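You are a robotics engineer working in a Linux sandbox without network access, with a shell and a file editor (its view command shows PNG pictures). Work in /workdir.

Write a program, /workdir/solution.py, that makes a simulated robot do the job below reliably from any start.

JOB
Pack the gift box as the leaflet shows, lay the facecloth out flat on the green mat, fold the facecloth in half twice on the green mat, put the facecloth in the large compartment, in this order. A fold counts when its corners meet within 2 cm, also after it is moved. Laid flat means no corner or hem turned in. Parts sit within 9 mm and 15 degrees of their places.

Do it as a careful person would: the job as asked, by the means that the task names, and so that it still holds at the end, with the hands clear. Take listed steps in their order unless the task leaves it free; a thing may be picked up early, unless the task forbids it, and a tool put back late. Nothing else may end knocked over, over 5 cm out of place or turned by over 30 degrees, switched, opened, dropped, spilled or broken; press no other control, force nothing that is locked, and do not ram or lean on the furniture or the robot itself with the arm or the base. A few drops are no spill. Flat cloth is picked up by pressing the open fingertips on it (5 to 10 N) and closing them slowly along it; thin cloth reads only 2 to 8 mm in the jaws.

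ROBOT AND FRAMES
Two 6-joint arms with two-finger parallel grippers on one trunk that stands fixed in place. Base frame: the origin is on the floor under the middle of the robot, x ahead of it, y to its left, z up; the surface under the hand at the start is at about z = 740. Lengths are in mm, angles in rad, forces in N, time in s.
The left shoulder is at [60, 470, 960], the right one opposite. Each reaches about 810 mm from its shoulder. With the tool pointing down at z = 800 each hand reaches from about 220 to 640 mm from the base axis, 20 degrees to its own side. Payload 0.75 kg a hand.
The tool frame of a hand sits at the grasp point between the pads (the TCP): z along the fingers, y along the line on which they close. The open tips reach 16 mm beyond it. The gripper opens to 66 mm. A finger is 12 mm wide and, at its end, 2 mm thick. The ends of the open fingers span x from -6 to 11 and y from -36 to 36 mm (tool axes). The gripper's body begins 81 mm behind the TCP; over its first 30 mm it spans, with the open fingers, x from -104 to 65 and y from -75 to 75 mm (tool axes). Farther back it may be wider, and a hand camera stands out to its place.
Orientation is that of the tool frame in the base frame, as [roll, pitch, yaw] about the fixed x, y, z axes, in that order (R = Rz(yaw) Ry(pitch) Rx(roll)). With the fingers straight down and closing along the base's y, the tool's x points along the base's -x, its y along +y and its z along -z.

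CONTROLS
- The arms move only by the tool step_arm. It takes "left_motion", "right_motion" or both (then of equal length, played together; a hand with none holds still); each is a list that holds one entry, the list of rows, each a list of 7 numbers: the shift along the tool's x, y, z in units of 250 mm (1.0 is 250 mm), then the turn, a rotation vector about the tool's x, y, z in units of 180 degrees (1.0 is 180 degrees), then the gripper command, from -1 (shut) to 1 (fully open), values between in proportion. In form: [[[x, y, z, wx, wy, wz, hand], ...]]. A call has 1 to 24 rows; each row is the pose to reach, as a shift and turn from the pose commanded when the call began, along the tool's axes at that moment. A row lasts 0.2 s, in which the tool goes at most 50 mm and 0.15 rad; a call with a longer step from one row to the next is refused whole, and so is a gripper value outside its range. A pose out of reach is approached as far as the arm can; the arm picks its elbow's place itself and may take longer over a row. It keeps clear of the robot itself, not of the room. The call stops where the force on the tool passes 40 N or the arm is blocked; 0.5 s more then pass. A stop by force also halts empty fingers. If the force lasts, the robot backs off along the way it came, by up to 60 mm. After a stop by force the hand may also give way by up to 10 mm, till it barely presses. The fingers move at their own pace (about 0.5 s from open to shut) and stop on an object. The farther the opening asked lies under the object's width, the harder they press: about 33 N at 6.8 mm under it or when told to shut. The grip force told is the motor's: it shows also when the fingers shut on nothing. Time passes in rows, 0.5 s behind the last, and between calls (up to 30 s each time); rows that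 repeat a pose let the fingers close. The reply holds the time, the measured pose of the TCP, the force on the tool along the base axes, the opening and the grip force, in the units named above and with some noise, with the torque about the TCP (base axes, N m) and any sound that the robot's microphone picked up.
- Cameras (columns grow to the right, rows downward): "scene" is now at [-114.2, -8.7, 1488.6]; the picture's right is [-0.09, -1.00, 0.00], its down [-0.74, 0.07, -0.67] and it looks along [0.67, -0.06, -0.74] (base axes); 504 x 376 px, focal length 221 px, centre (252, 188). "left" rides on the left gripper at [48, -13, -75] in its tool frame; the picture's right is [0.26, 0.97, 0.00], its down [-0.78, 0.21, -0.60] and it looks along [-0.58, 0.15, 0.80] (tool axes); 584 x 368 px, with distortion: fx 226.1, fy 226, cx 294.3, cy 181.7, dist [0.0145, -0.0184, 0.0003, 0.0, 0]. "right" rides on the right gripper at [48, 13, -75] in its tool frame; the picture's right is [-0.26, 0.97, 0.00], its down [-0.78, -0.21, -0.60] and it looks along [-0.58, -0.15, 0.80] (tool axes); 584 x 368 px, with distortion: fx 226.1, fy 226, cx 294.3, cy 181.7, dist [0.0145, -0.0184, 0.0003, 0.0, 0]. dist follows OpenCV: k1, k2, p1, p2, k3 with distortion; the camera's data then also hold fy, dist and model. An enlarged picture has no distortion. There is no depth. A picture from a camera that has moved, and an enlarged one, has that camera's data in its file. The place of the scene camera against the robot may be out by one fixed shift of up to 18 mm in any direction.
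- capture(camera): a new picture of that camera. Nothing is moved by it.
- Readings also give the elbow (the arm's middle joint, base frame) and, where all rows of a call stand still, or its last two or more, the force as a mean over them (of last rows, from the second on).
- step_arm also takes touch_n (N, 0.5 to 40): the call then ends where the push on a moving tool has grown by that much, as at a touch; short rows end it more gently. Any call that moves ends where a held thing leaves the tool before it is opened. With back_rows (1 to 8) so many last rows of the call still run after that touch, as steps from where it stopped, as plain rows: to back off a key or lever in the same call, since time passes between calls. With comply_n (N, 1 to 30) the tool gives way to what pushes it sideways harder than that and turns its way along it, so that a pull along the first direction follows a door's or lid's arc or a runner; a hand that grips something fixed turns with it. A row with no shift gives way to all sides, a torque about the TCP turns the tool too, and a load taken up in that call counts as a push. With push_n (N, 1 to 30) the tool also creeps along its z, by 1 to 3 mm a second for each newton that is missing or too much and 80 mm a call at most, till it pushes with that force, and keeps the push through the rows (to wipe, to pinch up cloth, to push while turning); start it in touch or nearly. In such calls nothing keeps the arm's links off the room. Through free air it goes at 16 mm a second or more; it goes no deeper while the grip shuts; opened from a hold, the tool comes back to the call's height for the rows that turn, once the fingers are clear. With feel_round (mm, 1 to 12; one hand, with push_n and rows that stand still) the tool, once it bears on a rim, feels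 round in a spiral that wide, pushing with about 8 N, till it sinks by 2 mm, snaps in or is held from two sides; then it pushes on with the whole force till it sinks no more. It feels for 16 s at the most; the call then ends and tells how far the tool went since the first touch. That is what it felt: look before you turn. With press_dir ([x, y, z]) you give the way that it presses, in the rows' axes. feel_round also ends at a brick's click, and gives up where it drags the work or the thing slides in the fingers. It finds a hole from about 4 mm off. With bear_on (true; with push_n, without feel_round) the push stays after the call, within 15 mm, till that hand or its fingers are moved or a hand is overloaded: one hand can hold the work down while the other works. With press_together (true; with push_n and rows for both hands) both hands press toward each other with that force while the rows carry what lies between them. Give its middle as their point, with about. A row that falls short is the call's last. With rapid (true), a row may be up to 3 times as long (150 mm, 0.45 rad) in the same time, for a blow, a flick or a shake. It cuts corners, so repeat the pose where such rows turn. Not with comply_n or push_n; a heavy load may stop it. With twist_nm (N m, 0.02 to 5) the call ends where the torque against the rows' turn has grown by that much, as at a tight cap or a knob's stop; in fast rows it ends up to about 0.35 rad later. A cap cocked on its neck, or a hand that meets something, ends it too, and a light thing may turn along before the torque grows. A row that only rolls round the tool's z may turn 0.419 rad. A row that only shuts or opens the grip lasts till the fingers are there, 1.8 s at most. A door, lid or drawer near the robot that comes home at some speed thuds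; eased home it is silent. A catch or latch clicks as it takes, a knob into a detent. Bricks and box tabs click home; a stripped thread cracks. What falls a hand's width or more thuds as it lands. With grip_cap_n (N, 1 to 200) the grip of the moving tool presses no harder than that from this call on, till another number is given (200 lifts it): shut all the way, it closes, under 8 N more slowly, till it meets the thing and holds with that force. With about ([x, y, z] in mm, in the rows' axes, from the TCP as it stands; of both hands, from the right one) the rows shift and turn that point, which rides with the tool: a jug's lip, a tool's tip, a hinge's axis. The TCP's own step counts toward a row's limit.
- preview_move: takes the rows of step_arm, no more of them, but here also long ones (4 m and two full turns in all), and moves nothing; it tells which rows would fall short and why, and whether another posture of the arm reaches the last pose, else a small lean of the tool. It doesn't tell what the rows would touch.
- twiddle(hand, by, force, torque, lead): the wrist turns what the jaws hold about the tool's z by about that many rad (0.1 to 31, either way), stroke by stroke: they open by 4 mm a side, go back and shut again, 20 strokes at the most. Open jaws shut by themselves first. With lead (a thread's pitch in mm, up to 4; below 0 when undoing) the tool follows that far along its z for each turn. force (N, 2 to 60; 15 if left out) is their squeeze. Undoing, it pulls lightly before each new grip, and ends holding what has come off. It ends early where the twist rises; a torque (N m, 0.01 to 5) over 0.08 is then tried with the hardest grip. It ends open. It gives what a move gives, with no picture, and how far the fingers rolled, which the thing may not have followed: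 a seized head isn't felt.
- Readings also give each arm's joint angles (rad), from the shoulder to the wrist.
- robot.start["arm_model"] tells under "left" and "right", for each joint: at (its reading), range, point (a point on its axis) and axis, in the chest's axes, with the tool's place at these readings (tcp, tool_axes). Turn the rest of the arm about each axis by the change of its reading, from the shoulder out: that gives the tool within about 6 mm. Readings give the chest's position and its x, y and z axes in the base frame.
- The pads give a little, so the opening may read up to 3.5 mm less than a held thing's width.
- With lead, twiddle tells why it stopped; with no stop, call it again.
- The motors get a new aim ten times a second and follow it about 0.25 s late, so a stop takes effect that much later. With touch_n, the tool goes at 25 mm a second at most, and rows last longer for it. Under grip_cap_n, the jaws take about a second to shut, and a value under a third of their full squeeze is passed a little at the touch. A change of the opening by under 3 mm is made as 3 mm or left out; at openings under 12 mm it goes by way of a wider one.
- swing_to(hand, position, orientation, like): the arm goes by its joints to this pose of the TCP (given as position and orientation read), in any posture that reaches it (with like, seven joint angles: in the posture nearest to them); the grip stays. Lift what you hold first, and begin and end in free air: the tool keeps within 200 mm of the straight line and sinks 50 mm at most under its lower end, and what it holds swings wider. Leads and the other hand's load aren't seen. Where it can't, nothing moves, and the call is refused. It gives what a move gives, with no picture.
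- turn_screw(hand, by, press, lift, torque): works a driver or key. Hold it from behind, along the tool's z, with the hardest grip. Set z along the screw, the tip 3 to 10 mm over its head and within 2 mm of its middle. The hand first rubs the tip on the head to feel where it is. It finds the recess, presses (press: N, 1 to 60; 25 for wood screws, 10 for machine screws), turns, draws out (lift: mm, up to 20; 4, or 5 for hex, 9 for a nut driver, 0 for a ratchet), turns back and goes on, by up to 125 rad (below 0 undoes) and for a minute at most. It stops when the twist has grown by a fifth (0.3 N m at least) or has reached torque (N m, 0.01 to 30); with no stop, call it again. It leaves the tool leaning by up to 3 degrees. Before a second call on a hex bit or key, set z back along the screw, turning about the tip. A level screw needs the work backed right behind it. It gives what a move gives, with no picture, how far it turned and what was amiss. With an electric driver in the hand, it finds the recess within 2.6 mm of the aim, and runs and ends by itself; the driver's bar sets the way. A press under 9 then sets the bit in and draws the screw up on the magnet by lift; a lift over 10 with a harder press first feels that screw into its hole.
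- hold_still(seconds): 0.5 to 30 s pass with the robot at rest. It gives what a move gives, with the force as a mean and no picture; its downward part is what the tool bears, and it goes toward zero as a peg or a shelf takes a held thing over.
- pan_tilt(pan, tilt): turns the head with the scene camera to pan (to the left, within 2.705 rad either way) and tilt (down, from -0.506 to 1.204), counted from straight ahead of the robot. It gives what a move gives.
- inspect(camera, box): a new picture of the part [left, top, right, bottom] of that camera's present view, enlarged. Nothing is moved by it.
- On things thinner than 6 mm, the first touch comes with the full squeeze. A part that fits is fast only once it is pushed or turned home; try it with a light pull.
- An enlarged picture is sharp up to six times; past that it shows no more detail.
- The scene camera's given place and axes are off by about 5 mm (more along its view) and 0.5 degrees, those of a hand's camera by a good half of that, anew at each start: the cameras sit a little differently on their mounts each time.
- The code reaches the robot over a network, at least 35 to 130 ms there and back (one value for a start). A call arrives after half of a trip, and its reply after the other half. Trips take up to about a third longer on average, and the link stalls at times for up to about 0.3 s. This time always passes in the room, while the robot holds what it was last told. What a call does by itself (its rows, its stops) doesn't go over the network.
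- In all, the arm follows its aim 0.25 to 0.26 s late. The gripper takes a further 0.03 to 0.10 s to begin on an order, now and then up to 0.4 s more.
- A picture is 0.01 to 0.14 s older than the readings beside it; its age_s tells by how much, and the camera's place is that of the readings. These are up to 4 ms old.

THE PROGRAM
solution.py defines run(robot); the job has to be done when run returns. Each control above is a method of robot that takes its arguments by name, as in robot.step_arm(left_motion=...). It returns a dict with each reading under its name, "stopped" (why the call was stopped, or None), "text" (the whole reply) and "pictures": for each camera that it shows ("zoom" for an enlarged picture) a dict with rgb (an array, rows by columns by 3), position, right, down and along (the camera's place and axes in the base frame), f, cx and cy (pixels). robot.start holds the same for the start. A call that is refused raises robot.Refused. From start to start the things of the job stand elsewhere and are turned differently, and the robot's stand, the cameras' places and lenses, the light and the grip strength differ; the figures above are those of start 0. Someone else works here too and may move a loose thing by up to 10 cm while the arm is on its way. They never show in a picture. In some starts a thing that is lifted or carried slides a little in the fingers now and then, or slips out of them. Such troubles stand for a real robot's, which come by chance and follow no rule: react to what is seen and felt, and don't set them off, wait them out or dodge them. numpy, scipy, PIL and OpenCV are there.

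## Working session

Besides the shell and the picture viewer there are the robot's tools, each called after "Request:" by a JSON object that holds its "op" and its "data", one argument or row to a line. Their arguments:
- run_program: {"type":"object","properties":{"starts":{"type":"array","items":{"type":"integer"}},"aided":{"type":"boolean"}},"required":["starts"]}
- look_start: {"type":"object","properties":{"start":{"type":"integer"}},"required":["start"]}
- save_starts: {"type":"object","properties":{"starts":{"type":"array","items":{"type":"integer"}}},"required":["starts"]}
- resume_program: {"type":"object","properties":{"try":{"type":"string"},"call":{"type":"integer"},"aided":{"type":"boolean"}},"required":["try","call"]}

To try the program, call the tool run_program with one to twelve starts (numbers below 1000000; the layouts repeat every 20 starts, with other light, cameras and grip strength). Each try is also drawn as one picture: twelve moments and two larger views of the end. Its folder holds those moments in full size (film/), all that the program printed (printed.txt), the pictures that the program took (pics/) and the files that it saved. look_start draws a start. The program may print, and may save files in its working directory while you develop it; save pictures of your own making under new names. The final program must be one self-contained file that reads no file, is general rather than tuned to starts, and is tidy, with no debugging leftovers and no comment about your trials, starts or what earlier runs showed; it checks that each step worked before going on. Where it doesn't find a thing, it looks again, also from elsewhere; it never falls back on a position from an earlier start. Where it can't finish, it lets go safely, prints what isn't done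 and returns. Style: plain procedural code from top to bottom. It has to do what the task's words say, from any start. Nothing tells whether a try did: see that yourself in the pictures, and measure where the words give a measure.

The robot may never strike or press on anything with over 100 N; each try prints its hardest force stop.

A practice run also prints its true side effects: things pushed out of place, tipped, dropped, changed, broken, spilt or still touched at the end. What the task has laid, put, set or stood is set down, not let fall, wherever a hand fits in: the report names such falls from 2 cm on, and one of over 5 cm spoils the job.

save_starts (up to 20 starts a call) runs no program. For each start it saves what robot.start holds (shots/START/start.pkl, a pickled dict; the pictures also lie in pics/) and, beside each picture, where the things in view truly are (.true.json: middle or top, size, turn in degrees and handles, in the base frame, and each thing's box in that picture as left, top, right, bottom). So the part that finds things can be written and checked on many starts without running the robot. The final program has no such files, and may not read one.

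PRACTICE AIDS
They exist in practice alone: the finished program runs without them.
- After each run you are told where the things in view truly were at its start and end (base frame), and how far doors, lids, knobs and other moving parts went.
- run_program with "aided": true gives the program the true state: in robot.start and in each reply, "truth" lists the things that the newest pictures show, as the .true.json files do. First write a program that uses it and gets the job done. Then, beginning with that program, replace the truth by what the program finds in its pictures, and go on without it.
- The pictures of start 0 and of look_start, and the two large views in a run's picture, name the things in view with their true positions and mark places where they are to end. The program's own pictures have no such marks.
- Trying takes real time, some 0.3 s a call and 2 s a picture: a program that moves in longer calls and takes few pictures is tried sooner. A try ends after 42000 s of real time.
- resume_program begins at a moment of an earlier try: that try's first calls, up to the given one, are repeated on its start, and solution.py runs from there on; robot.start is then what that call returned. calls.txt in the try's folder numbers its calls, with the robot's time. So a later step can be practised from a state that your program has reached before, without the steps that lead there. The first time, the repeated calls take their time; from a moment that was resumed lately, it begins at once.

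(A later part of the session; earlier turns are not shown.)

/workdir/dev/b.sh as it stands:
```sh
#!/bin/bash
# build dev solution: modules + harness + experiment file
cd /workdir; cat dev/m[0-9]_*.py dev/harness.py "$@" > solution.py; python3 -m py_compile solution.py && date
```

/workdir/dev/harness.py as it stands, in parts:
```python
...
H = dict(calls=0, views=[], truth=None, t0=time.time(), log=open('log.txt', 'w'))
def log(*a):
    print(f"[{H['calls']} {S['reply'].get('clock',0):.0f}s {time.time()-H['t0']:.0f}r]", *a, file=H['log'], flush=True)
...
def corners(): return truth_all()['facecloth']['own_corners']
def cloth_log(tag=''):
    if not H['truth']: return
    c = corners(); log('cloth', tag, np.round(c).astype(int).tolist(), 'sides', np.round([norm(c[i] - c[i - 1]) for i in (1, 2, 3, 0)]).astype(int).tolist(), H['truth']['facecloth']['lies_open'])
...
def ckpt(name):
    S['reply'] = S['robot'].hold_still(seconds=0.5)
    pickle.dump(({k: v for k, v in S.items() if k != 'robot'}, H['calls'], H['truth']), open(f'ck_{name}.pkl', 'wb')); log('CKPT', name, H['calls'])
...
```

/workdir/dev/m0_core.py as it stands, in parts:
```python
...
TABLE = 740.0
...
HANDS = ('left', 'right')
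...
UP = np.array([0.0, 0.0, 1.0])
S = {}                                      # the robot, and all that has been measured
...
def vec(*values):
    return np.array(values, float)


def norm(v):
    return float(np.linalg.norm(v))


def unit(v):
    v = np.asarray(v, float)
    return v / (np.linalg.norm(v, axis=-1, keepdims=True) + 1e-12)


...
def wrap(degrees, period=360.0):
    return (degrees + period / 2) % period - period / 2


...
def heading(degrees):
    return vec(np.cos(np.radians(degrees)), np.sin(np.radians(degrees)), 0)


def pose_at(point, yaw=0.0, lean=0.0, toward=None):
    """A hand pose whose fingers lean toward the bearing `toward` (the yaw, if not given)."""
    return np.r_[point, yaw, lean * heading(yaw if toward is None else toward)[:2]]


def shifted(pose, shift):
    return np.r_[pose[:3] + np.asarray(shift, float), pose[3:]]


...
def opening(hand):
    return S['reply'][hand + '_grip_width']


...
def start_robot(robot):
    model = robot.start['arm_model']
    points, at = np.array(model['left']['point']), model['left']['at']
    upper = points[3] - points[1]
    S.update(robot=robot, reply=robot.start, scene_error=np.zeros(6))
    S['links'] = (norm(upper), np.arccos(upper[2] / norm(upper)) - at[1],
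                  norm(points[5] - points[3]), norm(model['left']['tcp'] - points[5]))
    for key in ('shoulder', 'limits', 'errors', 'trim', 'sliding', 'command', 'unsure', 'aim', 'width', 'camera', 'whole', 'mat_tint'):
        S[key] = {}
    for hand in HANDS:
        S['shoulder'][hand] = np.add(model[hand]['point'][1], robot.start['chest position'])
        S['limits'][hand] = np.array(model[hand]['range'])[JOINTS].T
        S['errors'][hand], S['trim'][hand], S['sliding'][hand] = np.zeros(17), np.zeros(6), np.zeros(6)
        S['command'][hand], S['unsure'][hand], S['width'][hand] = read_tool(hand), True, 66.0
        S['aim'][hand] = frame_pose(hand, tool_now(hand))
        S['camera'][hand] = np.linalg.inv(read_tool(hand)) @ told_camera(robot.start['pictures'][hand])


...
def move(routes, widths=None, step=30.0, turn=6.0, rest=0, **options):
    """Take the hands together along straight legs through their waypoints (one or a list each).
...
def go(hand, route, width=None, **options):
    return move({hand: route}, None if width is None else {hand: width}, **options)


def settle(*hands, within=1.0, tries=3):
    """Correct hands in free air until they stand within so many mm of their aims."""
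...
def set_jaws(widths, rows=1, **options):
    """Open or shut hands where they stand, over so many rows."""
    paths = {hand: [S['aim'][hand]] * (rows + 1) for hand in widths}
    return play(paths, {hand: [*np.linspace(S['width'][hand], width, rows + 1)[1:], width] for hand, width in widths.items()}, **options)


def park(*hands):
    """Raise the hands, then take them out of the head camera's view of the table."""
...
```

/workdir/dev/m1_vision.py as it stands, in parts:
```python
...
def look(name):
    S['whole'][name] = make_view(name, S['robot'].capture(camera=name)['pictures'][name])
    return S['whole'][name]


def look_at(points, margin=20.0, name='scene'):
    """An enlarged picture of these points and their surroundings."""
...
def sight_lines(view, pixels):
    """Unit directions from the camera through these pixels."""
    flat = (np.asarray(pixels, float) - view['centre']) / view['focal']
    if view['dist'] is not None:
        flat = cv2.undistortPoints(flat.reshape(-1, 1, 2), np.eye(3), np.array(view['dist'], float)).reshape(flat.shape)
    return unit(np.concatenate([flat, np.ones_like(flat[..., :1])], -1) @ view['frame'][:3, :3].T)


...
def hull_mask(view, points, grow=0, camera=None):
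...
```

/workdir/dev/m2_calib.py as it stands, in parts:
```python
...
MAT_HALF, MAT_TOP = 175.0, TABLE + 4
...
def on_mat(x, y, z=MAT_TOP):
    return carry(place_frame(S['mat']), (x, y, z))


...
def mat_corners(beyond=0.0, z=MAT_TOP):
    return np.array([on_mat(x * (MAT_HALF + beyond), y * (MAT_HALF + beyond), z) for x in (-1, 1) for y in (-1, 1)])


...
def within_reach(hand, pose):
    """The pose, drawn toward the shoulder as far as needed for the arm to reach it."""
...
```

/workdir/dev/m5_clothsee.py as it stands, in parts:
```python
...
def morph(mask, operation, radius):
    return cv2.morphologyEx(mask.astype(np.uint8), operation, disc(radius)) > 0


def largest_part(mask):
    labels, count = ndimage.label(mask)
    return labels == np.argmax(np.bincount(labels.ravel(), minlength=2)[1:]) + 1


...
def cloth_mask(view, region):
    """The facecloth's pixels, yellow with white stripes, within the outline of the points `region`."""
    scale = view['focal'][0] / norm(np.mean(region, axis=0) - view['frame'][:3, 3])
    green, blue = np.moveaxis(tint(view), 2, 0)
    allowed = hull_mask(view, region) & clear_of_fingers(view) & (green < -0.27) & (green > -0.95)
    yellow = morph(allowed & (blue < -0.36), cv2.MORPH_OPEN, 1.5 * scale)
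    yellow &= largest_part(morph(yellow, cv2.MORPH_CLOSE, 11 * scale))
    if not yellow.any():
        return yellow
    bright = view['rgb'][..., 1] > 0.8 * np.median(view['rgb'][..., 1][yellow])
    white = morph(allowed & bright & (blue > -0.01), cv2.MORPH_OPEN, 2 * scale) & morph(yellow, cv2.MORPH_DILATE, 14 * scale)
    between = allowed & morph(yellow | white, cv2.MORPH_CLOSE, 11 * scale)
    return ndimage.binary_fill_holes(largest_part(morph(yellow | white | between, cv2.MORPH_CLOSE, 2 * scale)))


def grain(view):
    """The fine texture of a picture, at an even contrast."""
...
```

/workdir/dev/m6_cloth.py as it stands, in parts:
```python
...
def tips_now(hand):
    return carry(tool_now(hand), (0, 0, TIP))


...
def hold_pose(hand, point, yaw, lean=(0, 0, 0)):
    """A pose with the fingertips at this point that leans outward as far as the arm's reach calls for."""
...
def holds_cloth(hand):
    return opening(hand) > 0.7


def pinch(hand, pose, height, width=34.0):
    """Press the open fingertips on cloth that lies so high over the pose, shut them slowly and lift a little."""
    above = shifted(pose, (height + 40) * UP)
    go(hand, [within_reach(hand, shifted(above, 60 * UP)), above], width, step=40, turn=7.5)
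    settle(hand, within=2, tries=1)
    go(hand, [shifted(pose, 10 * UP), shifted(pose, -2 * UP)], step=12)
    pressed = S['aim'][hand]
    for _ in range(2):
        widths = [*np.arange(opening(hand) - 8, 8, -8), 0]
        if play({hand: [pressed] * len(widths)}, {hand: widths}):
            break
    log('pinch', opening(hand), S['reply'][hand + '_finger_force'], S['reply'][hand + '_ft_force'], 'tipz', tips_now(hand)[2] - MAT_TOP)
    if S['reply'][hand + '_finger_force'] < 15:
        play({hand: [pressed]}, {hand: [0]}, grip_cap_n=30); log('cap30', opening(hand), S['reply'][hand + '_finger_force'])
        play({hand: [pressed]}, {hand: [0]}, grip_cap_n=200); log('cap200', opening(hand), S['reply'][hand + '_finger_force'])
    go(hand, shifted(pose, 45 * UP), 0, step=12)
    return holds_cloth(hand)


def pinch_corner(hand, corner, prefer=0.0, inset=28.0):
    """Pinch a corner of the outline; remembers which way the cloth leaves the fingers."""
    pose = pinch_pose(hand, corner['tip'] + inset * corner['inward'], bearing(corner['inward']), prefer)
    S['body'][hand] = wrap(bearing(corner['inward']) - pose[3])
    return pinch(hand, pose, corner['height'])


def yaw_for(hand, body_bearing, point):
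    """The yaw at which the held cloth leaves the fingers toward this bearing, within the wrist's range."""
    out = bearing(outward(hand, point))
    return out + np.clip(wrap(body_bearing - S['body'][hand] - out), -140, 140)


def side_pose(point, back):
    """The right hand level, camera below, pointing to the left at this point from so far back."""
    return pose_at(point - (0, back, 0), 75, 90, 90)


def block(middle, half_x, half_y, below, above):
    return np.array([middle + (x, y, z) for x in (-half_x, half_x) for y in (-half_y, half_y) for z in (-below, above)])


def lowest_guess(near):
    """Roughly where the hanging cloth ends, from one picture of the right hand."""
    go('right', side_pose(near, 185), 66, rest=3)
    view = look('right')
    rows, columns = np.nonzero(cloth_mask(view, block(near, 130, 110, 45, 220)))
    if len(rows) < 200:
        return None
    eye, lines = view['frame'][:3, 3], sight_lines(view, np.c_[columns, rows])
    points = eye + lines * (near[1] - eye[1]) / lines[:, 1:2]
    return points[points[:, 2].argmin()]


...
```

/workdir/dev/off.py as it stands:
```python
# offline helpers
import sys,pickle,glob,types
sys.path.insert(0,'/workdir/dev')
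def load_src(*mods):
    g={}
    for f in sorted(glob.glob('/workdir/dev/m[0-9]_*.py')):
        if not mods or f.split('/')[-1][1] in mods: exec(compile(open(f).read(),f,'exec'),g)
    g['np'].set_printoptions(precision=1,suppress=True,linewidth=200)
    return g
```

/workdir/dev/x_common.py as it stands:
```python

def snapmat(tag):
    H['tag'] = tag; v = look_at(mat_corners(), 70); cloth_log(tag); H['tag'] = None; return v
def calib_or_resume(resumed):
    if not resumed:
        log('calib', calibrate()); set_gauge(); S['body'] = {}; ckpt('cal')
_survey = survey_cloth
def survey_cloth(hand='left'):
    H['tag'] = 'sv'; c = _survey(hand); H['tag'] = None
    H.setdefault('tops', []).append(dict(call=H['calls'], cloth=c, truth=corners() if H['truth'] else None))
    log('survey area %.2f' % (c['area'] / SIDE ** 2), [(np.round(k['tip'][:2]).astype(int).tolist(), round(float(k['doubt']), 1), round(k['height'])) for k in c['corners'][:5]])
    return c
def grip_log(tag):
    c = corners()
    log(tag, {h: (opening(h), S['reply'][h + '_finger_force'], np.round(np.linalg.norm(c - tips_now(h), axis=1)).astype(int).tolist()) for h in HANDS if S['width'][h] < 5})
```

View /workdir/v/a.png

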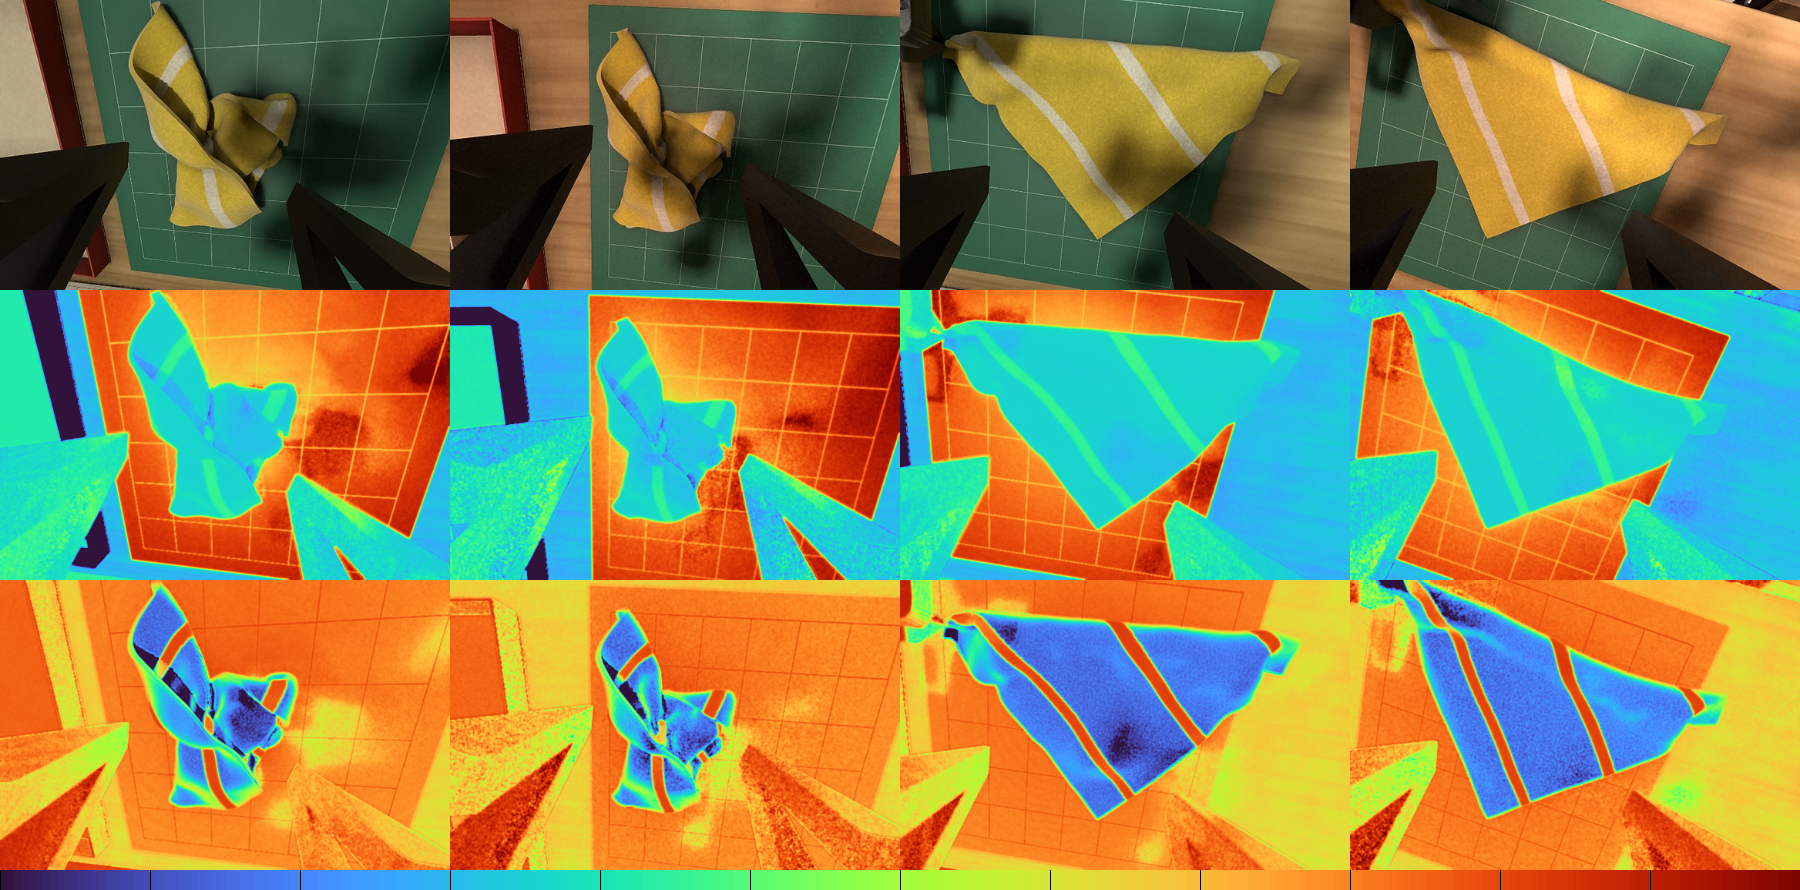

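```bash
cd /workdir; cat > dev/t13.py <<'E'
from off import *
import json
g=load_src(); globals().update(g)
class R: pass
for s in range(20):
    r=R(); r.start=pickle.load(open(f'/workdir/shots/{s}/start.pkl','rb')); start_robot(r)
    T=json.load(open(glob.glob(f'/workdir/shots/{s}/pics/*scene*.true.json')[0])); T=T if isinstance(T,list) else T.get('things',T)
    m=[t for t in T if t['name']=='green mat' and 'centre' in t][0]; b=[t for t in T if t['name']=='gift box' and 'centre' in t][0]
    S['mat']=vec(*m['centre'][:2],wrap(m['yaw'],90))
    def lean(hand,p,yaw):
        try: q=hold_pose(hand,p,yaw); return int(norm(q[4:]))
        except RuntimeError: return -1
    print(s,S['mat'],np.array(b['centre'][:2])-S['mat'][:2],'R far',[lean('right',on_mat(x,-140,MAT_TOP+z),80) for x,z in((115,285),(80,260),(0,140),(-135,5))],'R mid',lean('right',on_mat(0,-135),45),'R tent',lean('right',on_mat(20,-154,MAT_TOP+70),80),'L farR',lean('left',on_mat(110,-130),-45),'L farL',lean('left',on_mat(110,110),-45),'L nearR',lean('left',on_mat(-130,-130),-45), 'L mid', lean('left',on_mat(-60,-130),-45))
E
cd dev; python3 t13.py
```

```text
0 [446.  97.   1.] [   5. -322.] R far [33, 23, 0, 0] R mid 0 R tent 0 L farR 37 L farL 0 L nearR 0 L mid 3
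1 [456. 135.   0.] [  -5. -310.] R far [41, 31, 7, 0] R mid 7 R tent 5 L farR 29 L farL 0 L nearR 0 L mid 0
2 [490. 136.  -2.] [  11. -311.] R far [45, 37, 13, 0] R mid 11 R tent 11 L farR 39 L farL 0 L nearR 0 L mid 0
3 [498. 132.   1.] [   3. -307.] R far [49, 39, 15, 0] R mid 13 R tent 13 L farR 43 L farL 0 L nearR 0 L mid 3
4 [436. 188.   0.] [  15. -313.] R far [47, 37, 15, 0] R mid 15 R tent 13 L farR 13 L farL 0 L nearR 0 L mid 0
5 [441. 228.  -3.] [  10. -353.] R far [53, 45, 23, 5] R mid 25 R tent 21 L farR 5 L farL 0 L nearR 0 L mid 0
6 [438. 180.   1.] [  13. -305.] R far [45, 37, 15, 0] R mid 13 R tent 11 L farR 15 L farL 0 L nearR 0 L mid 0
7 [498. 136.  -1.] [   3. -311.] R far [49, 39, 15, 0] R mid 13 R tent 13 L farR 41 L farL 1 L nearR 0 L mid 1
8 [440.  92.   2.] [  11. -317.] R far [31, 23, 0, 0] R mid 0 R tent 0 L farR 35 L farL 0 L nearR 0 L mid 3
9 [390. 136.  -1.] [  11. -311.] R far [29, 19, 0, 0] R mid 0 R tent 0 L farR 13 L farL 0 L nearR 0 L mid 0
10 [450.  83.  -1.] [  17. -306.] R far [29, 21, 0, 0] R mid 0 R tent 0 L farR 43 L farL 0 L nearR 0 L mid 5
11 [451.  93.   1.] [  22. -316.] R far [33, 23, 0, 0] R mid 0 R tent 0 L farR 39 L farL 0 L nearR 0 L mid 5
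12 [450. 197.   1.] [  18. -320.] R far [51, 43, 19, 0] R mid 19 R tent 17 L farR 15 L farL 0 L nearR 0 L mid 0
13 [491. 144.  -1.] [  10. -319.] R far [47, 39, 15, 0] R mid 15 R tent 13 L farR 37 L farL 0 L nearR 0 L mid 0
14 [450.  84.  -1.] [   1. -309.] R far [31, 21, 0, 0] R mid 0 R tent 0 L farR 43 L farL 0 L nearR 0 L mid 5
15 [442. 175.   4.] [  10. -349.] R far [49, 39, 15, 0] R mid 15 R tent 13 L farR 17 L farL 0 L nearR 0 L mid 0
16 [436. 120.  -2.] [  15. -345.] R far [33, 23, 1, 0] R mid 0 R tent 0 L farR 27 L farL 0 L nearR 0 L mid 0
17 [506. 135.   0.] [  -5. -310.] R far [51, 41, 17, 0] R mid 15 R tent 15 L farR 47 L farL 3 L nearR 0 L mid 3
18 [446. 197.   3.] [  -1. -320.] R far [53, 43, 19, 0] R mid 19 R tent 17 L farR 13 L farL 0 L nearR 0 L mid 0
19 [444. 184.   2.] [   7. -309.] R far [49, 39, 17, 0] R mid 15 R tent 13 L farR 15 L farL 0 L nearR 0 L mid 0
```

```bash
cd /workdir
python3 - <<'E'
import re
p='/workdir/dev/m5_clothsee.py'; s=open(p).read()
s=s.replace("""    between = allowed & morph(yellow | white, cv2.MORPH_CLOSE, 11 * scale)
    return ndimage.binary_fill_holes(largest_part(morph(yellow | white | between, cv2.MORPH_CLOSE, 2 * scale)))
""","""    between = allowed & morph(yellow | white, cv2.MORPH_CLOSE, 11 * scale)
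    rims = allowed & (green < -0.32) & hull_mask(view, mat_corners(-3)) & morph(yellow, cv2.MORPH_DILATE, 16 * scale)
    rims = morph(rims, cv2.MORPH_OPEN, 1.2 * scale)
    return ndimage.binary_fill_holes(largest_part(morph(yellow | white | between | rims, cv2.MORPH_CLOSE, 2 * scale)))
""")
open(p,'w').write(s)
p='/workdir/dev/m0_core.py'; s=open(p).read()
s=s.replace("'camera', 'whole', 'mat_tint'):","'camera', 'whole', 'mat_tint', 'body'):")
open(p,'w').write(s)
p='/workdir/dev/m6_cloth.py'; s=open(p).read()
a=s.index("    if S['reply'][hand + '_finger_force'] < 15:"); b=s.index("    go(hand, shifted(pose, 45 * UP), 0, step=12)")
s=s[:a]+s[b:]
a=s.index("def lowest_guess")
s=s[:a]+'''def lowest_point(near):
    """The lowest tip of the hanging cloth and the way up from it, from three pictures of the right hand."""
    sights = []
    for aside in (-45, 45, 0):
        go('right', side_pose(near + (aside, 0, 10), 175), 66, rest=2)
        view = look('right')
        rows, columns = np.nonzero(cloth_mask(view, block(near, 130, 110, 45, 220)))
        if len(rows) < 200:
            return None, None
        lines = sight_lines(view, np.c_[columns, rows])
        sights.append((view['frame'][:3, 3], unit(lines[np.argsort(lines[:, 2] / lines[:, 1])[:6]].mean(axis=0))))
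    across = np.concatenate([np.eye(3) - np.outer(line, line) for _, line in sights])
    aims = np.concatenate([eye - line * (line @ eye) for eye, line in sights])
    tip = np.linalg.lstsq(across, aims, rcond=None)[0]
    eye = sights[-1][0]
    spokes = eye + lines * (tip[1] - eye[1]) / lines[:, 1:2] - tip
    ring = spokes[abs(np.linalg.norm(spokes, axis=1) - 24) < 5]
    log('tip', tip, 'residual', norm(across @ tip - aims), 'true', corners()[corners()[:, 2].argmin()], 'ring', len(ring))
    if norm(across @ tip - aims) > 5 or len(ring) < 20:
        return tip, None
    return tip, unit(ring.mean(axis=0))


def take_lowest_corner():
    """The left hand lifts the cloth clear, and the right one takes the corner that hangs lowest."""
    near = vec(S['box'][0] - 95, S['mat'][1] - 90, TABLE + 150)
    rise, top = tips_now('left') * (1, 1, 0) + (MAT_TOP + 200) * UP, near + (0, 25, 370)
    go('left', [hold_pose('left', rise, S['aim']['left'][3]), hold_pose('left', top, yaw_for('left', -90, top))], step=35)
    go('right', [pose_at(near + vec(0, -230, 110), 60, 30, 90), pose_at(near + vec(0, -195, 40), 75, 80, 90)], 66, step=40, turn=7.5)
    for _ in range(7):
        tip, inward = lowest_point(near) if holds_cloth('left') else (None, None)
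        if tip is None:
            return False
        if np.any(abs(tip - near - (0, 0, 15)) > (38, 55, 30)):
            top += np.clip(near - tip, -60, 60)
            go('left', hold_pose('left', top, S['aim']['left'][3]), step=15, rest=8)
        elif inward is not None:
            grip = tip + 20 * inward
            go('right', side_pose(grip, 90))
            settle('right', within=2, tries=1)
            go('right', side_pose(grip, -4), step=15, rest=1)
            set_jaws({'right': 0}, 3)
            if holds_cloth('right'):
                S['body']['right'] = 0.0
                return holds_cloth('left')
            go('right', side_pose(grip, 100), 66)
    return False


def pair_poses(right_tips, line, span, splay=0.0, left_rise=0.0):
    """Both hands' poses for holding the cloth, the left one `span` away toward the bearing `line`.

    `splay` turns the hands toward the cloth where it trails on the right of that line.
    """
    points = {'right': right_tips, 'left': right_tips + np.sqrt(span ** 2 - left_rise ** 2) * heading(line) + left_rise * UP}
    bodies = {'right': line - splay, 'left': line + 180 + splay}
    return {hand: hold_pose(hand, point, yaw_for(hand, bodies[hand], point), 15 * heading(bodies[hand])) for hand, point in points.items()}


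def move_pair(path, **options):
    """Take both hands through a list of pair poses; True if both still hold the cloth."""
    move({hand: [poses[hand] for poses in path] for hand in HANDS}, **options)
    return all(holds_cloth(hand) for hand in HANDS)


def lay_tent(span):
    """Stretch the cloth between two opposite corners and drag it down, so that a third corner trails toward the robot."""
    def poses(dragged, z, splay=0, left_rise=0, share=1.0):
        return pair_poses(on_mat(-135, -95, MAT_TOP + z) + dragged * heading(-15), 75, share * span, splay, left_rise)

    start = poses(60, 300, share=0.93)
    move_pair([{hand: (S['aim'][hand] + start[hand]) / 2 for hand in HANDS}, start], step=25, turn=5)
    study(lambda s: poses(60, 300, share=s / span), span)
    move_pair([poses(0, 225)], step=20, rest=3)
    H['tag'] = 'tent'; look_at([tips_now('left'), tips_now('right'), on_mat(-150, 50)], 60); cloth_log('tent'); H['tag'] = None
    return move_pair([poses(15, 175), poses(115, 85, -10), poses(160, 60, -20, -50)], step=18)


def lay_square(span):
    """Stretch the cloth between two neighbouring corners and drag it down flat toward the robot."""
    def poses(x, z, splay=0, share=1.0):
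        return pair_poses(on_mat(x, -128, MAT_TOP + z), 90 + S['mat'][2], share * span, splay)

    start = poses(0, 300, share=0.9)
    move_pair([{hand: (S['aim'][hand] + start[hand]) / 2 for hand in HANDS}, start], step=25, turn=5)
    study(lambda s: poses(0, 300, share=s / span), span)
    move_pair([poses(130, 290)], step=20, rest=4)
    H['tag'] = 'sheet'; look_at([tips_now('left'), tips_now('right'), on_mat(130, 0)], 60); cloth_log('sheet'); H['tag'] = None
    return move_pair([poses(115, 245), poses(5, 135, 15), poses(-95, 35, 35), poses(-122, 10, 40)], step=18)


def let_go(*hands, away=(0, 0, 0)):
    set_jaws({hand: 30 for hand in hands}, 2)
    move({hand: [shifted(S['aim'][hand], vec(*away) + 12 * UP), within_reach(hand, shifted(S['aim'][hand], vec(*away) + 110 * UP))] for hand in hands}, step=20)
'''
open(p,'w').write(s)
E
cat > dev/x5.py <<'E'
def study(poses_at, span):
    for s in np.arange(span - 16, span + 17, 8):
        move_pair([poses_at(s)], step=4, rest=2)
        d = tips_now('left') - tips_now('right'); u = unit(d)
        log('study %.0f meas %.1f' % (s, norm(d)), 'F', [round(float(np.dot(S['reply'][h + '_ft_force'], u)), 1) for h in HANDS], [(opening(h), S['reply'][h + '_finger_force']) for h in HANDS])
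def experiment(resumed):
    calib_or_resume(resumed)
    snapmat('start')
    cloth = survey_cloth()
    for corner in sorted(cloth['corners'], key=lambda c: -norm(c['tip'] - cloth['middle']))[:2]:
        corner = dict(corner, inward=unit(cloth['middle'] - corner['tip']))
        if pinch_corner('left', corner, inset=18): break
    grip_log('first'); log('body', S['body'], S['aim']['left'])
    H['tag'] = 'air'; ok = take_lowest_corner(); log('air', ok)
    H['tag'] = 'took'; look_at([tips_now('left'), tips_now('right')], 70); H['tag'] = None; grip_log('took')
    if not ok: return
    span = norm(tips_now('left') - tips_now('right')) - 6
    log('lay', span, lay_tent(span)); let_go('left'); park('left'); snapmat('tri'); ckpt('tri')
    cloth = survey_cloth(); held = tips_now('right')
    options = [c for c in cloth['corners'] if 150 < norm(c['tip'] - held) < 300]
    if not options: return log('no apex')
    best = min(options, key=lambda c: c['doubt'])
    ok = pinch_corner('left', best); grip_log('apex'); log('body', S['body'], S['aim']['left'])
    if not ok: return
    log('lay', lay_square(240)); let_go(*HANDS); park(*HANDS); snapmat('square'); survey_cloth(); ckpt('square')
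E
dev/b.sh dev/x_common.py dev/x5.py
```

```text
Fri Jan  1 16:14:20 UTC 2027
```

Request:
{"op": "run_program", "data": {
  "starts": [0,1,11,17],
  "aided": true
}}

```text
start 0: the program ran to its end; ended at 204 s after 122 calls; force stops 0; side effects: none; picture: runs/012_start0/film.png
truly, at the start (base frame, mm): gift box middle [451.0, -225.0, 760.0], turned -90.0 degrees; squid can middle [551.0, -403.0, 790.0], turned -120.0 degrees; meat loaf can middle [382.0, -421.0, 790.0], turned -83.0 degrees; bean can middle [462.0, -380.0, 790.0], turned 61.0 degrees; soap pack middle [494.0, -493.0, 790.0], turned -87.0 degrees; candle pack middle [337.0, -525.0, 801.0], turned -93.0 degrees; coffee pack middle [580.0, -493.0, 791.0], turned -88.0 degrees; biscuit pack middle [429.0, -528.0, 796.0], turned 3.0 degrees; facecloth middle [440.0, 68.0, 768.0], its own corners [[410.0, 137.0, 756.0], [469.0, 82.0, 746.0], [485.0, 137.0, 767.0], [342.0, -16.0, 747.0]], 21% lying open; green mat top [446.0, 97.0, 744.0], turned -89.0 degrees; large compartment top [384.0, -225.0, 743.0], turned -90.0 degrees; green mat middle [446.0, 97.0, 742.0], turned -89.0 degrees; gift goods board middle [451.0, -445.0, 743.0], turned -90.0 degrees
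truly, at the end (base frame, mm): gift box middle [451.0, -225.0, 760.0], turned -90.0 degrees; squid can middle [551.0, -403.0, 790.0], turned -120.0 degrees; meat loaf can middle [382.0, -421.0, 790.0], turned -83.0 degrees; bean can middle [462.0, -380.0, 790.0], turned 61.0 degrees; soap pack middle [494.0, -493.0, 790.0], turned -87.0 degrees; candle pack middle [337.0, -525.0, 801.0], turned -93.0 degrees; coffee pack middle [580.0, -493.0, 791.0], turned -88.0 degrees; biscuit pack middle [429.0, -528.0, 796.0], turned 3.0 degrees; facecloth middle [490.0, 10.0, 756.0], its own corners [[539.0, -80.0, 760.0], [325.0, -47.0, 748.0], [555.0, -66.0, 747.0], [456.0, 86.0, 748.0]], 40% lying open; green mat top [446.0, 97.0, 744.0], turned -89.0 degrees; large compartment top [384.0, -225.0, 743.0], turned -90.0 degrees; green mat middle [446.0, 97.0, 742.0], turned -89.0 degrees; gift goods board middle [451.0, -445.0, 743.0], turned -90.0 degrees

start 1: the program ran to its end; ended at 209 s after 121 calls; force stops 0; side effects: none; picture: runs/012_start1/film.png
truly, at the start (base frame, mm): gift box middle [451.0, -175.0, 760.0], turned -90.0 degrees; squid can middle [551.0, -353.0, 790.0], turned -120.0 degrees; meat loaf can middle [319.0, -369.0, 790.0], turned 129.0 degrees; bean can middle [417.0, -413.0, 790.0], turned 167.0 degrees; soap pack middle [513.0, -437.0, 790.0], turned 15.0 degrees; candle pack middle [455.0, -528.0, 795.0], turned -26.0 degrees; coffee pack middle [580.0, -443.0, 791.0], turned -88.0 degrees; biscuit pack middle [372.0, -530.0, 790.0], turned 26.0 degrees; facecloth middle [493.0, 79.0, 767.0], its own corners [[404.0, 138.0, 747.0], [523.0, 97.0, 746.0], [498.0, 157.0, 763.0], [429.0, -39.0, 747.0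]], 24% lying open; green mat top [456.0, 135.0, 744.0], turned -90.0 degrees; large compartment top [384.0, -175.0, 743.0], turned -90.0 degrees; gift goods board middle [451.0, -395.0, 743.0], turned -90.0 degrees; green mat middle [456.0, 135.0, 742.0], turned -90.0 degrees
truly, at the end (base frame, mm): gift box middle [451.0, -175.0, 760.0], turned -90.0 degrees; squid can middle [551.0, -353.0, 790.0], turned -120.0 degrees; meat loaf can middle [319.0, -369.0, 790.0], turned 129.0 degrees; bean can middle [417.0, -413.0, 790.0], turned 167.0 degrees; soap pack middle [513.0, -437.0, 790.0], turned 15.0 degrees; candle pack middle [455.0, -528.0, 795.0], turned -26.0 degrees; coffee pack middle [580.0, -443.0, 791.0], turned -88.0 degrees; biscuit pack middle [372.0, -530.0, 790.0], turned 26.0 degrees; facecloth middle [442.0, 139.0, 752.0], its own corners [[334.0, 252.0, 747.0], [308.0, 9.0, 755.0], [527.0, 2.0, 747.0], [530.0, 244.0, 747.0]], 78% lying open; green mat top [456.0, 135.0, 744.0], turned -90.0 degrees; large compartment top [384.0, -175.0, 743.0], turned -90.0 degrees

start 11: the program ran to its end; ended at 208 s after 124 calls; force stops 0; side effects: none; picture: runs/012_start11/film.png
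truly, at the start (base frame, mm): gift box middle [473.0, -223.0, 760.0], turned -90.0 degrees; squid can middle [551.0, -403.0, 790.0], turned -120.0 degrees; meat loaf can middle [357.0, -464.0, 790.0], turned -12.0 degrees; bean can middle [334.0, -381.0, 790.0], turned -2.0 degrees; soap pack middle [441.0, -484.0, 790.0], turned -125.0 degrees; candle pack middle [319.0, -574.0, 795.0], turned -165.0 degrees; coffee pack middle [580.0, -493.0, 791.0], turned -88.0 degrees; biscuit pack middle [419.0, -579.0, 790.0], turned -169.0 degrees; facecloth middle [409.0, 73.0, 764.0], its own corners [[402.0, 159.0, 758.0], [446.0, 90.0, 746.0], [501.0, 20.0, 747.0], [296.0, 36.0, 747.0]], 28% lying open; green mat top [451.0, 93.0, 744.0], turned -89.0 degrees; large compartment top [406.0, -223.0, 743.0], turned -90.0 degrees; green mat middle [451.0, 93.0, 742.0], turned -89.0 degrees; gift goods board middle [451.0, -445.0, 743.0], turned -90.0 degrees
truly, at the end (base frame, mm): gift box middle [473.0, -223.0, 760.0], turned -90.0 degrees; squid can middle [551.0, -403.0, 790.0], turned -120.0 degrees; meat loaf can middle [357.0, -464.0, 790.0], turned -12.0 degrees; bean can middle [334.0, -381.0, 790.0], turned -2.0 degrees; soap pack middle [441.0, -484.0, 790.0], turned -125.0 degrees; candle pack middle [319.0, -574.0, 795.0], turned -165.0 degrees; coffee pack middle [580.0, -493.0, 791.0], turned -88.0 degrees; biscuit pack middle [419.0, -579.0, 790.0], turned -169.0 degrees; facecloth middle [443.0, 100.0, 749.0], its own corners [[590.0, -29.0, 747.0], [311.0, -45.0, 750.0], [338.0, 205.0, 747.0], [558.0, 256.0, 747.0]], 89% lying open; green mat top [451.0, 93.0, 744.0], turned -89.0 degrees; large compartment top [406.0, -223.0, 743.0], turned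 -90.0 degrees; green mat middle [451.0, 93.0, 742.0], turned -89.0 degrees; gift leaflet middle [773.0, -115.0, 873.0], turned -87.0 degrees; gift goods board middle [451.0, -445.0, 743.0], turned -90.0 degrees

start 17: the program ran to its end; ended at 196 s after 121 calls; force stops 0; side effects: none; picture: runs/012_start17/film.png
truly, at the start (base frame, mm): gift box middle [501.0, -175.0, 760.0], turned -90.0 degrees; squid can middle [601.0, -353.0, 790.0], turned -120.0 degrees; meat loaf can middle [413.0, -326.0, 790.0], turned -175.0 degrees; bean can middle [501.0, -353.0, 790.0], turned -40.0 degrees; soap pack middle [544.0, -443.0, 790.0], turned -87.0 degrees; candle pack middle [401.0, -529.0, 795.0], turned 180.0 degrees; coffee pack middle [630.0, -443.0, 791.0], turned -88.0 degrees; biscuit pack middle [399.0, -448.0, 796.0], turned 136.0 degrees; facecloth middle [462.0, 153.0, 766.0], its own corners [[450.0, 223.0, 762.0], [496.0, 162.0, 746.0], [515.0, 209.0, 756.0], [335.0, 94.0, 753.0]], 23% lying open; green mat top [506.0, 135.0, 744.0], turned -90.0 degrees; large compartment top [434.0, -175.0, 743.0], turned -90.0 degrees; gift goods board middle [501.0, -395.0, 743.0], turned -90.0 degrees; green mat middle [506.0, 135.0, 742.0], turned -90.0 degrees
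truly, at the end (base frame, mm): gift box middle [501.0, -175.0, 760.0], turned -90.0 degrees; squid can middle [601.0, -353.0, 790.0], turned -120.0 degrees; meat loaf can middle [413.0, -326.0, 790.0], turned -175.0 degrees; bean can middle [501.0, -353.0, 790.0], turned -40.0 degrees; soap pack middle [544.0, -443.0, 790.0], turned -87.0 degrees; candle pack middle [401.0, -529.0, 795.0], turned 180.0 degrees; coffee pack middle [630.0, -443.0, 791.0], turned -88.0 degrees; biscuit pack middle [399.0, -448.0, 796.0], turned 136.0 degrees; facecloth middle [504.0, 117.0, 752.0], its own corners [[550.0, 24.0, 749.0], [362.0, -14.0, 747.0], [373.0, 264.0, 757.0], [641.0, 232.0, 747.0]], 78% lying open; green mat top [506.0, 135.0, 744.0], turned -90.0 degrees; large compartment top [434.0, -175.0, 743.0], turned -90.0 degrees
```

```bash
cd /workdir; python3 dev/sheet.py 012 'start|took|tent|tri|sheet|square' 320 6; for s in 0 1 11 17; do echo == $s; grep -E 'tip |cloth (tent|sheet)|apex|study|took|first|body|STOP|survey|end|Error' runs/012_start$s/log.txt | cut -d']' -f2- | cut -c1-170; done
```

```text
(1920, 952)
== 0
 survey area 0.22 [([481, 136], 11.3, 37), ([530, 36], 11.3, 30), ([364, 116], 12.3, 49), ([429, 6], 18.7, 55), ([429, 133], 20.9, 2)]
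 first {'left': (3.0, 32.9, [154, 148, 187, 40])}
 body {'left': np.float64(-180.0)} [ 350.5   -3.3  805.  -139.7    0.     0. ]
 tip [314.9  67.6 939.2] residual 0.35916134365091523 true [311.7  61.5 936. ] ring 192
 tip [356.7  -1.  889.3] residual 2.9552847484836615 true [352.    1.7 888. ] ring 338
 took {'left': (2.4, 32.9, [242, 328, 171, 35]), 'right': (2.4, 32.5, [117, 23, 190, 279])}
 study 284 meas 286.9 F [-1.8, -9.4] [(2.4, 33.1), (2.1, 33.5)]
 study 292 meas 293.7 F [-1.5, -0.1] [(2.4, 32.4), (2.1, 32.9)]
 study 300 meas 303.9 F [-0.1, -0.5] [(2.4, 32.8), (2.1, 33.6)]
 study 308 meas 310.6 F [-1.1, 4.7] [(2.4, 32.5), (2.1, 32.3)]
 study 316 meas 318.1 F [-0.9, -5.8] [(2.4, 33.3), (2.1, 33.1)]
 cloth tent [[292, 148, 834], [303, -21, 961], [260, 205, 848], [393, 284, 924]] sides [212, 256, 172, 191] 0.27
 survey area 0.46 [([335, 188], 0.2, 5), ([554, 259], 8.4, 29), ([528, 157], 9.8, 18), ([463, -39], 24.6, 85)]
 STOP step_arm stopped in row 2 (left hand): the held thing left the tool; the commanded pose is now the measured one
 apex {'left': (2.7, 33.0, [43, 252, 29, 177]), 'right': (2.1, 33.1, [206, 22, 258, 304])}
 body {'left': np.float64(0.0), 'right': 0.0} [361.5 177.8 805.  -21.2   0.    0. ]
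 STOP step_arm stopped in row 9 (left hand): the held thing left the tool; the commanded pose is now the measured one
 study 224 meas 224.7 F [3.2, -7.8] [(0.0, 25.5), (2.1, 32.7)]
 study 232 meas 232.8 F [-4.9, 5.1] [(0.0, 26.5), (2.1, 32.8)]
 study 240 meas 241.9 F [-5.3, 2.9] [(0.0, 25.5), (2.1, 32.9)]
 study 248 meas 248.2 F [-3.9, 3.1] [(0.0, 25.8), (2.1, 33.0)]
 study 256 meas 257.5 F [-3.3, -1.6] [(0.0, 25.8), (2.1, 32.7)]
 cloth sheet [[620, -97, 839], [583, -41, 1018], [597, -90, 784], [450, 86, 747]] sides [191, 239, 233, 267] 0.19
 survey area 0.41 [([320, -48], 2.5, 8), ([608, 17], 5.9, 14), ([328, 1], 7.1, 21), ([527, -78], 8.1, 28), ([561, 98], 8.7, 24)]
 end
== 1
 survey area 0.23 [([414, -2], 8.6, 23), ([506, 154], 10.4, 34), ([589, 85], 13.5, 46), ([406, 94], 15.5, 45), ([408, 135], 18.3, 45)]
 first {'left': (2.4, 30.6, [166, 154, 190, 49])}
 body {'left': np.float64(-180.0)} [ 441.8  -16.3  806.  -117.4  -12.4  -24. ]
 tip [298.3  50.9 951.9] residual 1.0707474398157062 true [295.   55.6 951. ] ring 133
 tip [359.9  43.  891.5] residual 2.171464108965207 true [356.   47.2 891. ] ring 330
 took {'left': (2.0, 29.9, [276, 322, 129, 55]), 'right': (3.2, 8.3, [55, 24, 210, 250])}
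 study 280 meas 278.3 F [-0.8, -11.4] [(2.0, 30.4), (3.1, 8.3)]
 study 288 meas 287.1 F [-1.2, 12.2] [(2.0, 30.2), (3.1, 7.8)]
 study 296 meas 294.1 F [-0.3, 14.2] [(2.0, 30.0), (3.1, 8.0)]
 study 304 meas 301.3 F [-0.7, -10.2] [(2.0, 29.7), (3.1, 8.4)]
 study 312 meas 310.4 F [-1.7, -12.3] [(2.0, 30.0), (3.1, 8.2)]
 cloth tent [[370, 160, 747], [318, 17, 977], [361, 226, 838], [427, 333, 923]] sides [276, 254, 151, 253] 0.22
 survey area 0.59 [([537, 314], 5.4, 19), ([335, 139], 8.1, 20), ([576, 271], 9.1, 30), ([480, -30], 24.3, 61)]
 apex {'left': (4.1, 29.9, [32, 209, 96, 230]), 'right': (3.1, 8.0, [190, 23, 229, 295])}
 body {'left': np.float64(0.0), 'right': 0.0} [362.1 146.2 805.   15.    0.    0. ]
 study 224 meas 206.1 F [-8.3, 9.6] [(4.1, 30.3), (3.1, 8.1)]
 study 232 meas 208.0 F [-9.3, 12.2] [(4.1, 30.3), (3.1, 7.5)]
 study 240 meas 209.5 F [-11.0, 5.8] [(4.1, 30.6), (3.1, 7.7)]
 study 248 meas 210.8 F [-11.1, 9.3] [(4.1, 29.9), (3.1, 7.3)]
 study 256 meas 212.3 F [-13.3, 8.2] [(4.1, 29.8), (3.1, 8.1)]
 cloth sheet [[564, 246, 1002], [577, -2, 1031], [558, 23, 810], [567, 232, 801]] sides [250, 223, 209, 202] 0.15
 survey area 0.83 [([552, -9], 2.5, 13), ([313, 7], 3.9, 17), ([531, 258], 4.5, 9), ([330, 262], 5.6, 15)]
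 end
== 11
 survey area 0.29 [([291, 63], 9.1, 26), ([497, 21], 9.4, 34), ([476, 112], 9.9, 22), ([421, 146], 11.2, 14), ([353, 148], 12.0, 48)]
 first {'left': (3.4, 20.8, [136, 145, 200, 38])}
 body {'left': np.float64(0.0)} [309.5  63.2 805.   -0.5   0.    0. ]
 tip [403.8 -20.8 924.5] residual 2.188568627341966 true [405.3 -26.5 923. ] ring 240
 tip [401.1 -39.4 918.2] residual 0.46596397780592574 true [405.3 -25.5 923. ] ring 300
 took {'left': (2.3, 33.2, [234, 337, 222, 34]), 'right': (2.7, 33.0, [108, 25, 123, 293])}
 study 301 meas 302.5 F [-0.6, -9.2] [(2.3, 33.5), (2.3, 33.0)]
 study 309 meas 309.2 F [-0.9, -7.6] [(2.3, 33.5), (2.3, 32.7)]
 study 317 meas 317.3 F [-0.6, 1.0] [(2.3, 33.2), (2.3, 33.0)]
 study 325 meas 325.2 F [-0.5, -4.4] [(2.3, 33.2), (2.3, 33.4)]
 study 333 meas 333.6 F [0.4, -9.5] [(2.3, 32.6), (2.3, 32.7)]
 cloth tent [[354, 168, 759], [306, -18, 954], [352, 145, 800], [395, 294, 930]] sides [274, 229, 202, 216] 0.25
 survey area 0.45 [([363, 170], 6.9, 13), ([549, 268], 10.6, 25), ([481, -31], 19.7, 63)]
 apex {'left': (3.8, 32.8, [49, 234, 19, 174]), 'right': (2.3, 33.0, [248, 25, 220, 321])}
 body {'left': np.float64(0.0), 'right': 0.0} [387.1 156.9 805.  -28.4   0.    0. ]
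 study 224 meas 225.0 F [-4.5, -7.5] [(3.8, 33.4), (2.3, 33.1)]
 study 232 meas 232.9 F [-4.6, -7.0] [(3.8, 32.9), (2.3, 32.5)]
 study 240 meas 238.8 F [-4.8, 6.0] [(3.8, 33.2), (2.3, 32.8)]
 study 248 meas 244.9 F [-4.7, -5.0] [(3.8, 32.8), (2.3, 32.8)]
 study 256 meas 251.6 F [-6.0, 6.2] [(3.8, 32.6), (2.3, 32.8)]
 cloth sheet [[581, -26, 773], [587, -41, 1019], [574, 205, 1012], [551, 232, 816]] sides [247, 246, 199, 263] 0.17
 survey area 0.72 [([360, -40], 0.5, 5), ([366, 225], 1.4, 6), ([590, -33], 1.6, 6), ([581, 157], 2.7, 7), ([548, 253], 4.4, 6)]
 end
== 17
 survey area 0.24 [([341, 104], 7.6, 28), ([558, 103], 8.6, 27), ([381, 73], 12.3, 32), ([408, 220], 12.5, 48), ([472, 223], 14.2, 6)]
 first {'left': (4.4, 25.5, [148, 154, 188, 24])}
 body {'left': np.float64(0.0)} [357.5 110.5 805.   21.4   0.    0. ]
 tip [344.1  64.1 892.1] residual 1.0579743684556708 true [342.6  62.  890. ] ring 158
 tip [405.1  30.3 889.8] residual 1.4275109124030005 true [404.6  39.8 889. ] ring 39
 took {'left': (4.4, 24.8, [251, 374, 249, 26]), 'right': (2.4, 25.1, [180, 26, 193, 342])}
 study 328 meas 329.0 F [-0.9, -10.3] [(4.2, 24.8), (2.4, 24.9)]
 study 336 meas 337.1 F [-0.8, -8.5] [(4.2, 25.2), (2.4, 24.9)]
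 study 344 meas 343.9 F [-1.2, -9.7] [(4.4, 24.6), (2.4, 24.7)]
 study 352 meas 353.7 F [-2.3, -11.0] [(4.4, 25.1), (2.4, 25.0)]
 study 360 meas 360.3 F [-3.0, -8.4] [(4.4, 25.1), (2.4, 25.3)]
 cloth tent [[416, 177, 798], [361, 19, 979], [393, 222, 785], [468, 398, 967]] sides [246, 283, 264, 283] 0.22
 survey area 0.46 [([410, 216], 2.8, 10), ([646, 336], 8.5, 25), ([515, 6], 47.5, 71)]
 apex {'left': (4.0, 20.3, [58, 248, 23, 253]), 'right': (2.4, 25.0, [191, 24, 236, 369])}
 body {'left': np.float64(0.0), 'right': 0.0} [437.6 209.3 805.  -13.    0.    0. ]
 study 224 meas 224.0 F [-3.6, 1.0] [(3.7, 20.0), (2.4, 24.9)]
 study 232 meas 231.9 F [-3.5, -7.4] [(3.7, 20.2), (2.4, 24.7)]
 study 240 meas 238.7 F [-4.1, 2.8] [(3.7, 20.0), (2.4, 24.5)]
 study 248 meas 242.3 F [-5.0, 4.7] [(3.7, 20.1), (2.4, 25.3)]
 study 256 meas 245.2 F [-5.3, -5.7] [(3.7, 20.3), (2.4, 25.0)]
 cloth sheet [[566, 1, 850], [629, -11, 1033], [640, 271, 1030], [659, 230, 781]] sides [194, 282, 253, 256] 0.16
 survey area 0.83 [([362, -14], 0.5, 6), ([372, 267], 4.2, 8), ([639, 235], 4.2, 18), ([627, 23], 6.4, 18)]
 end
```

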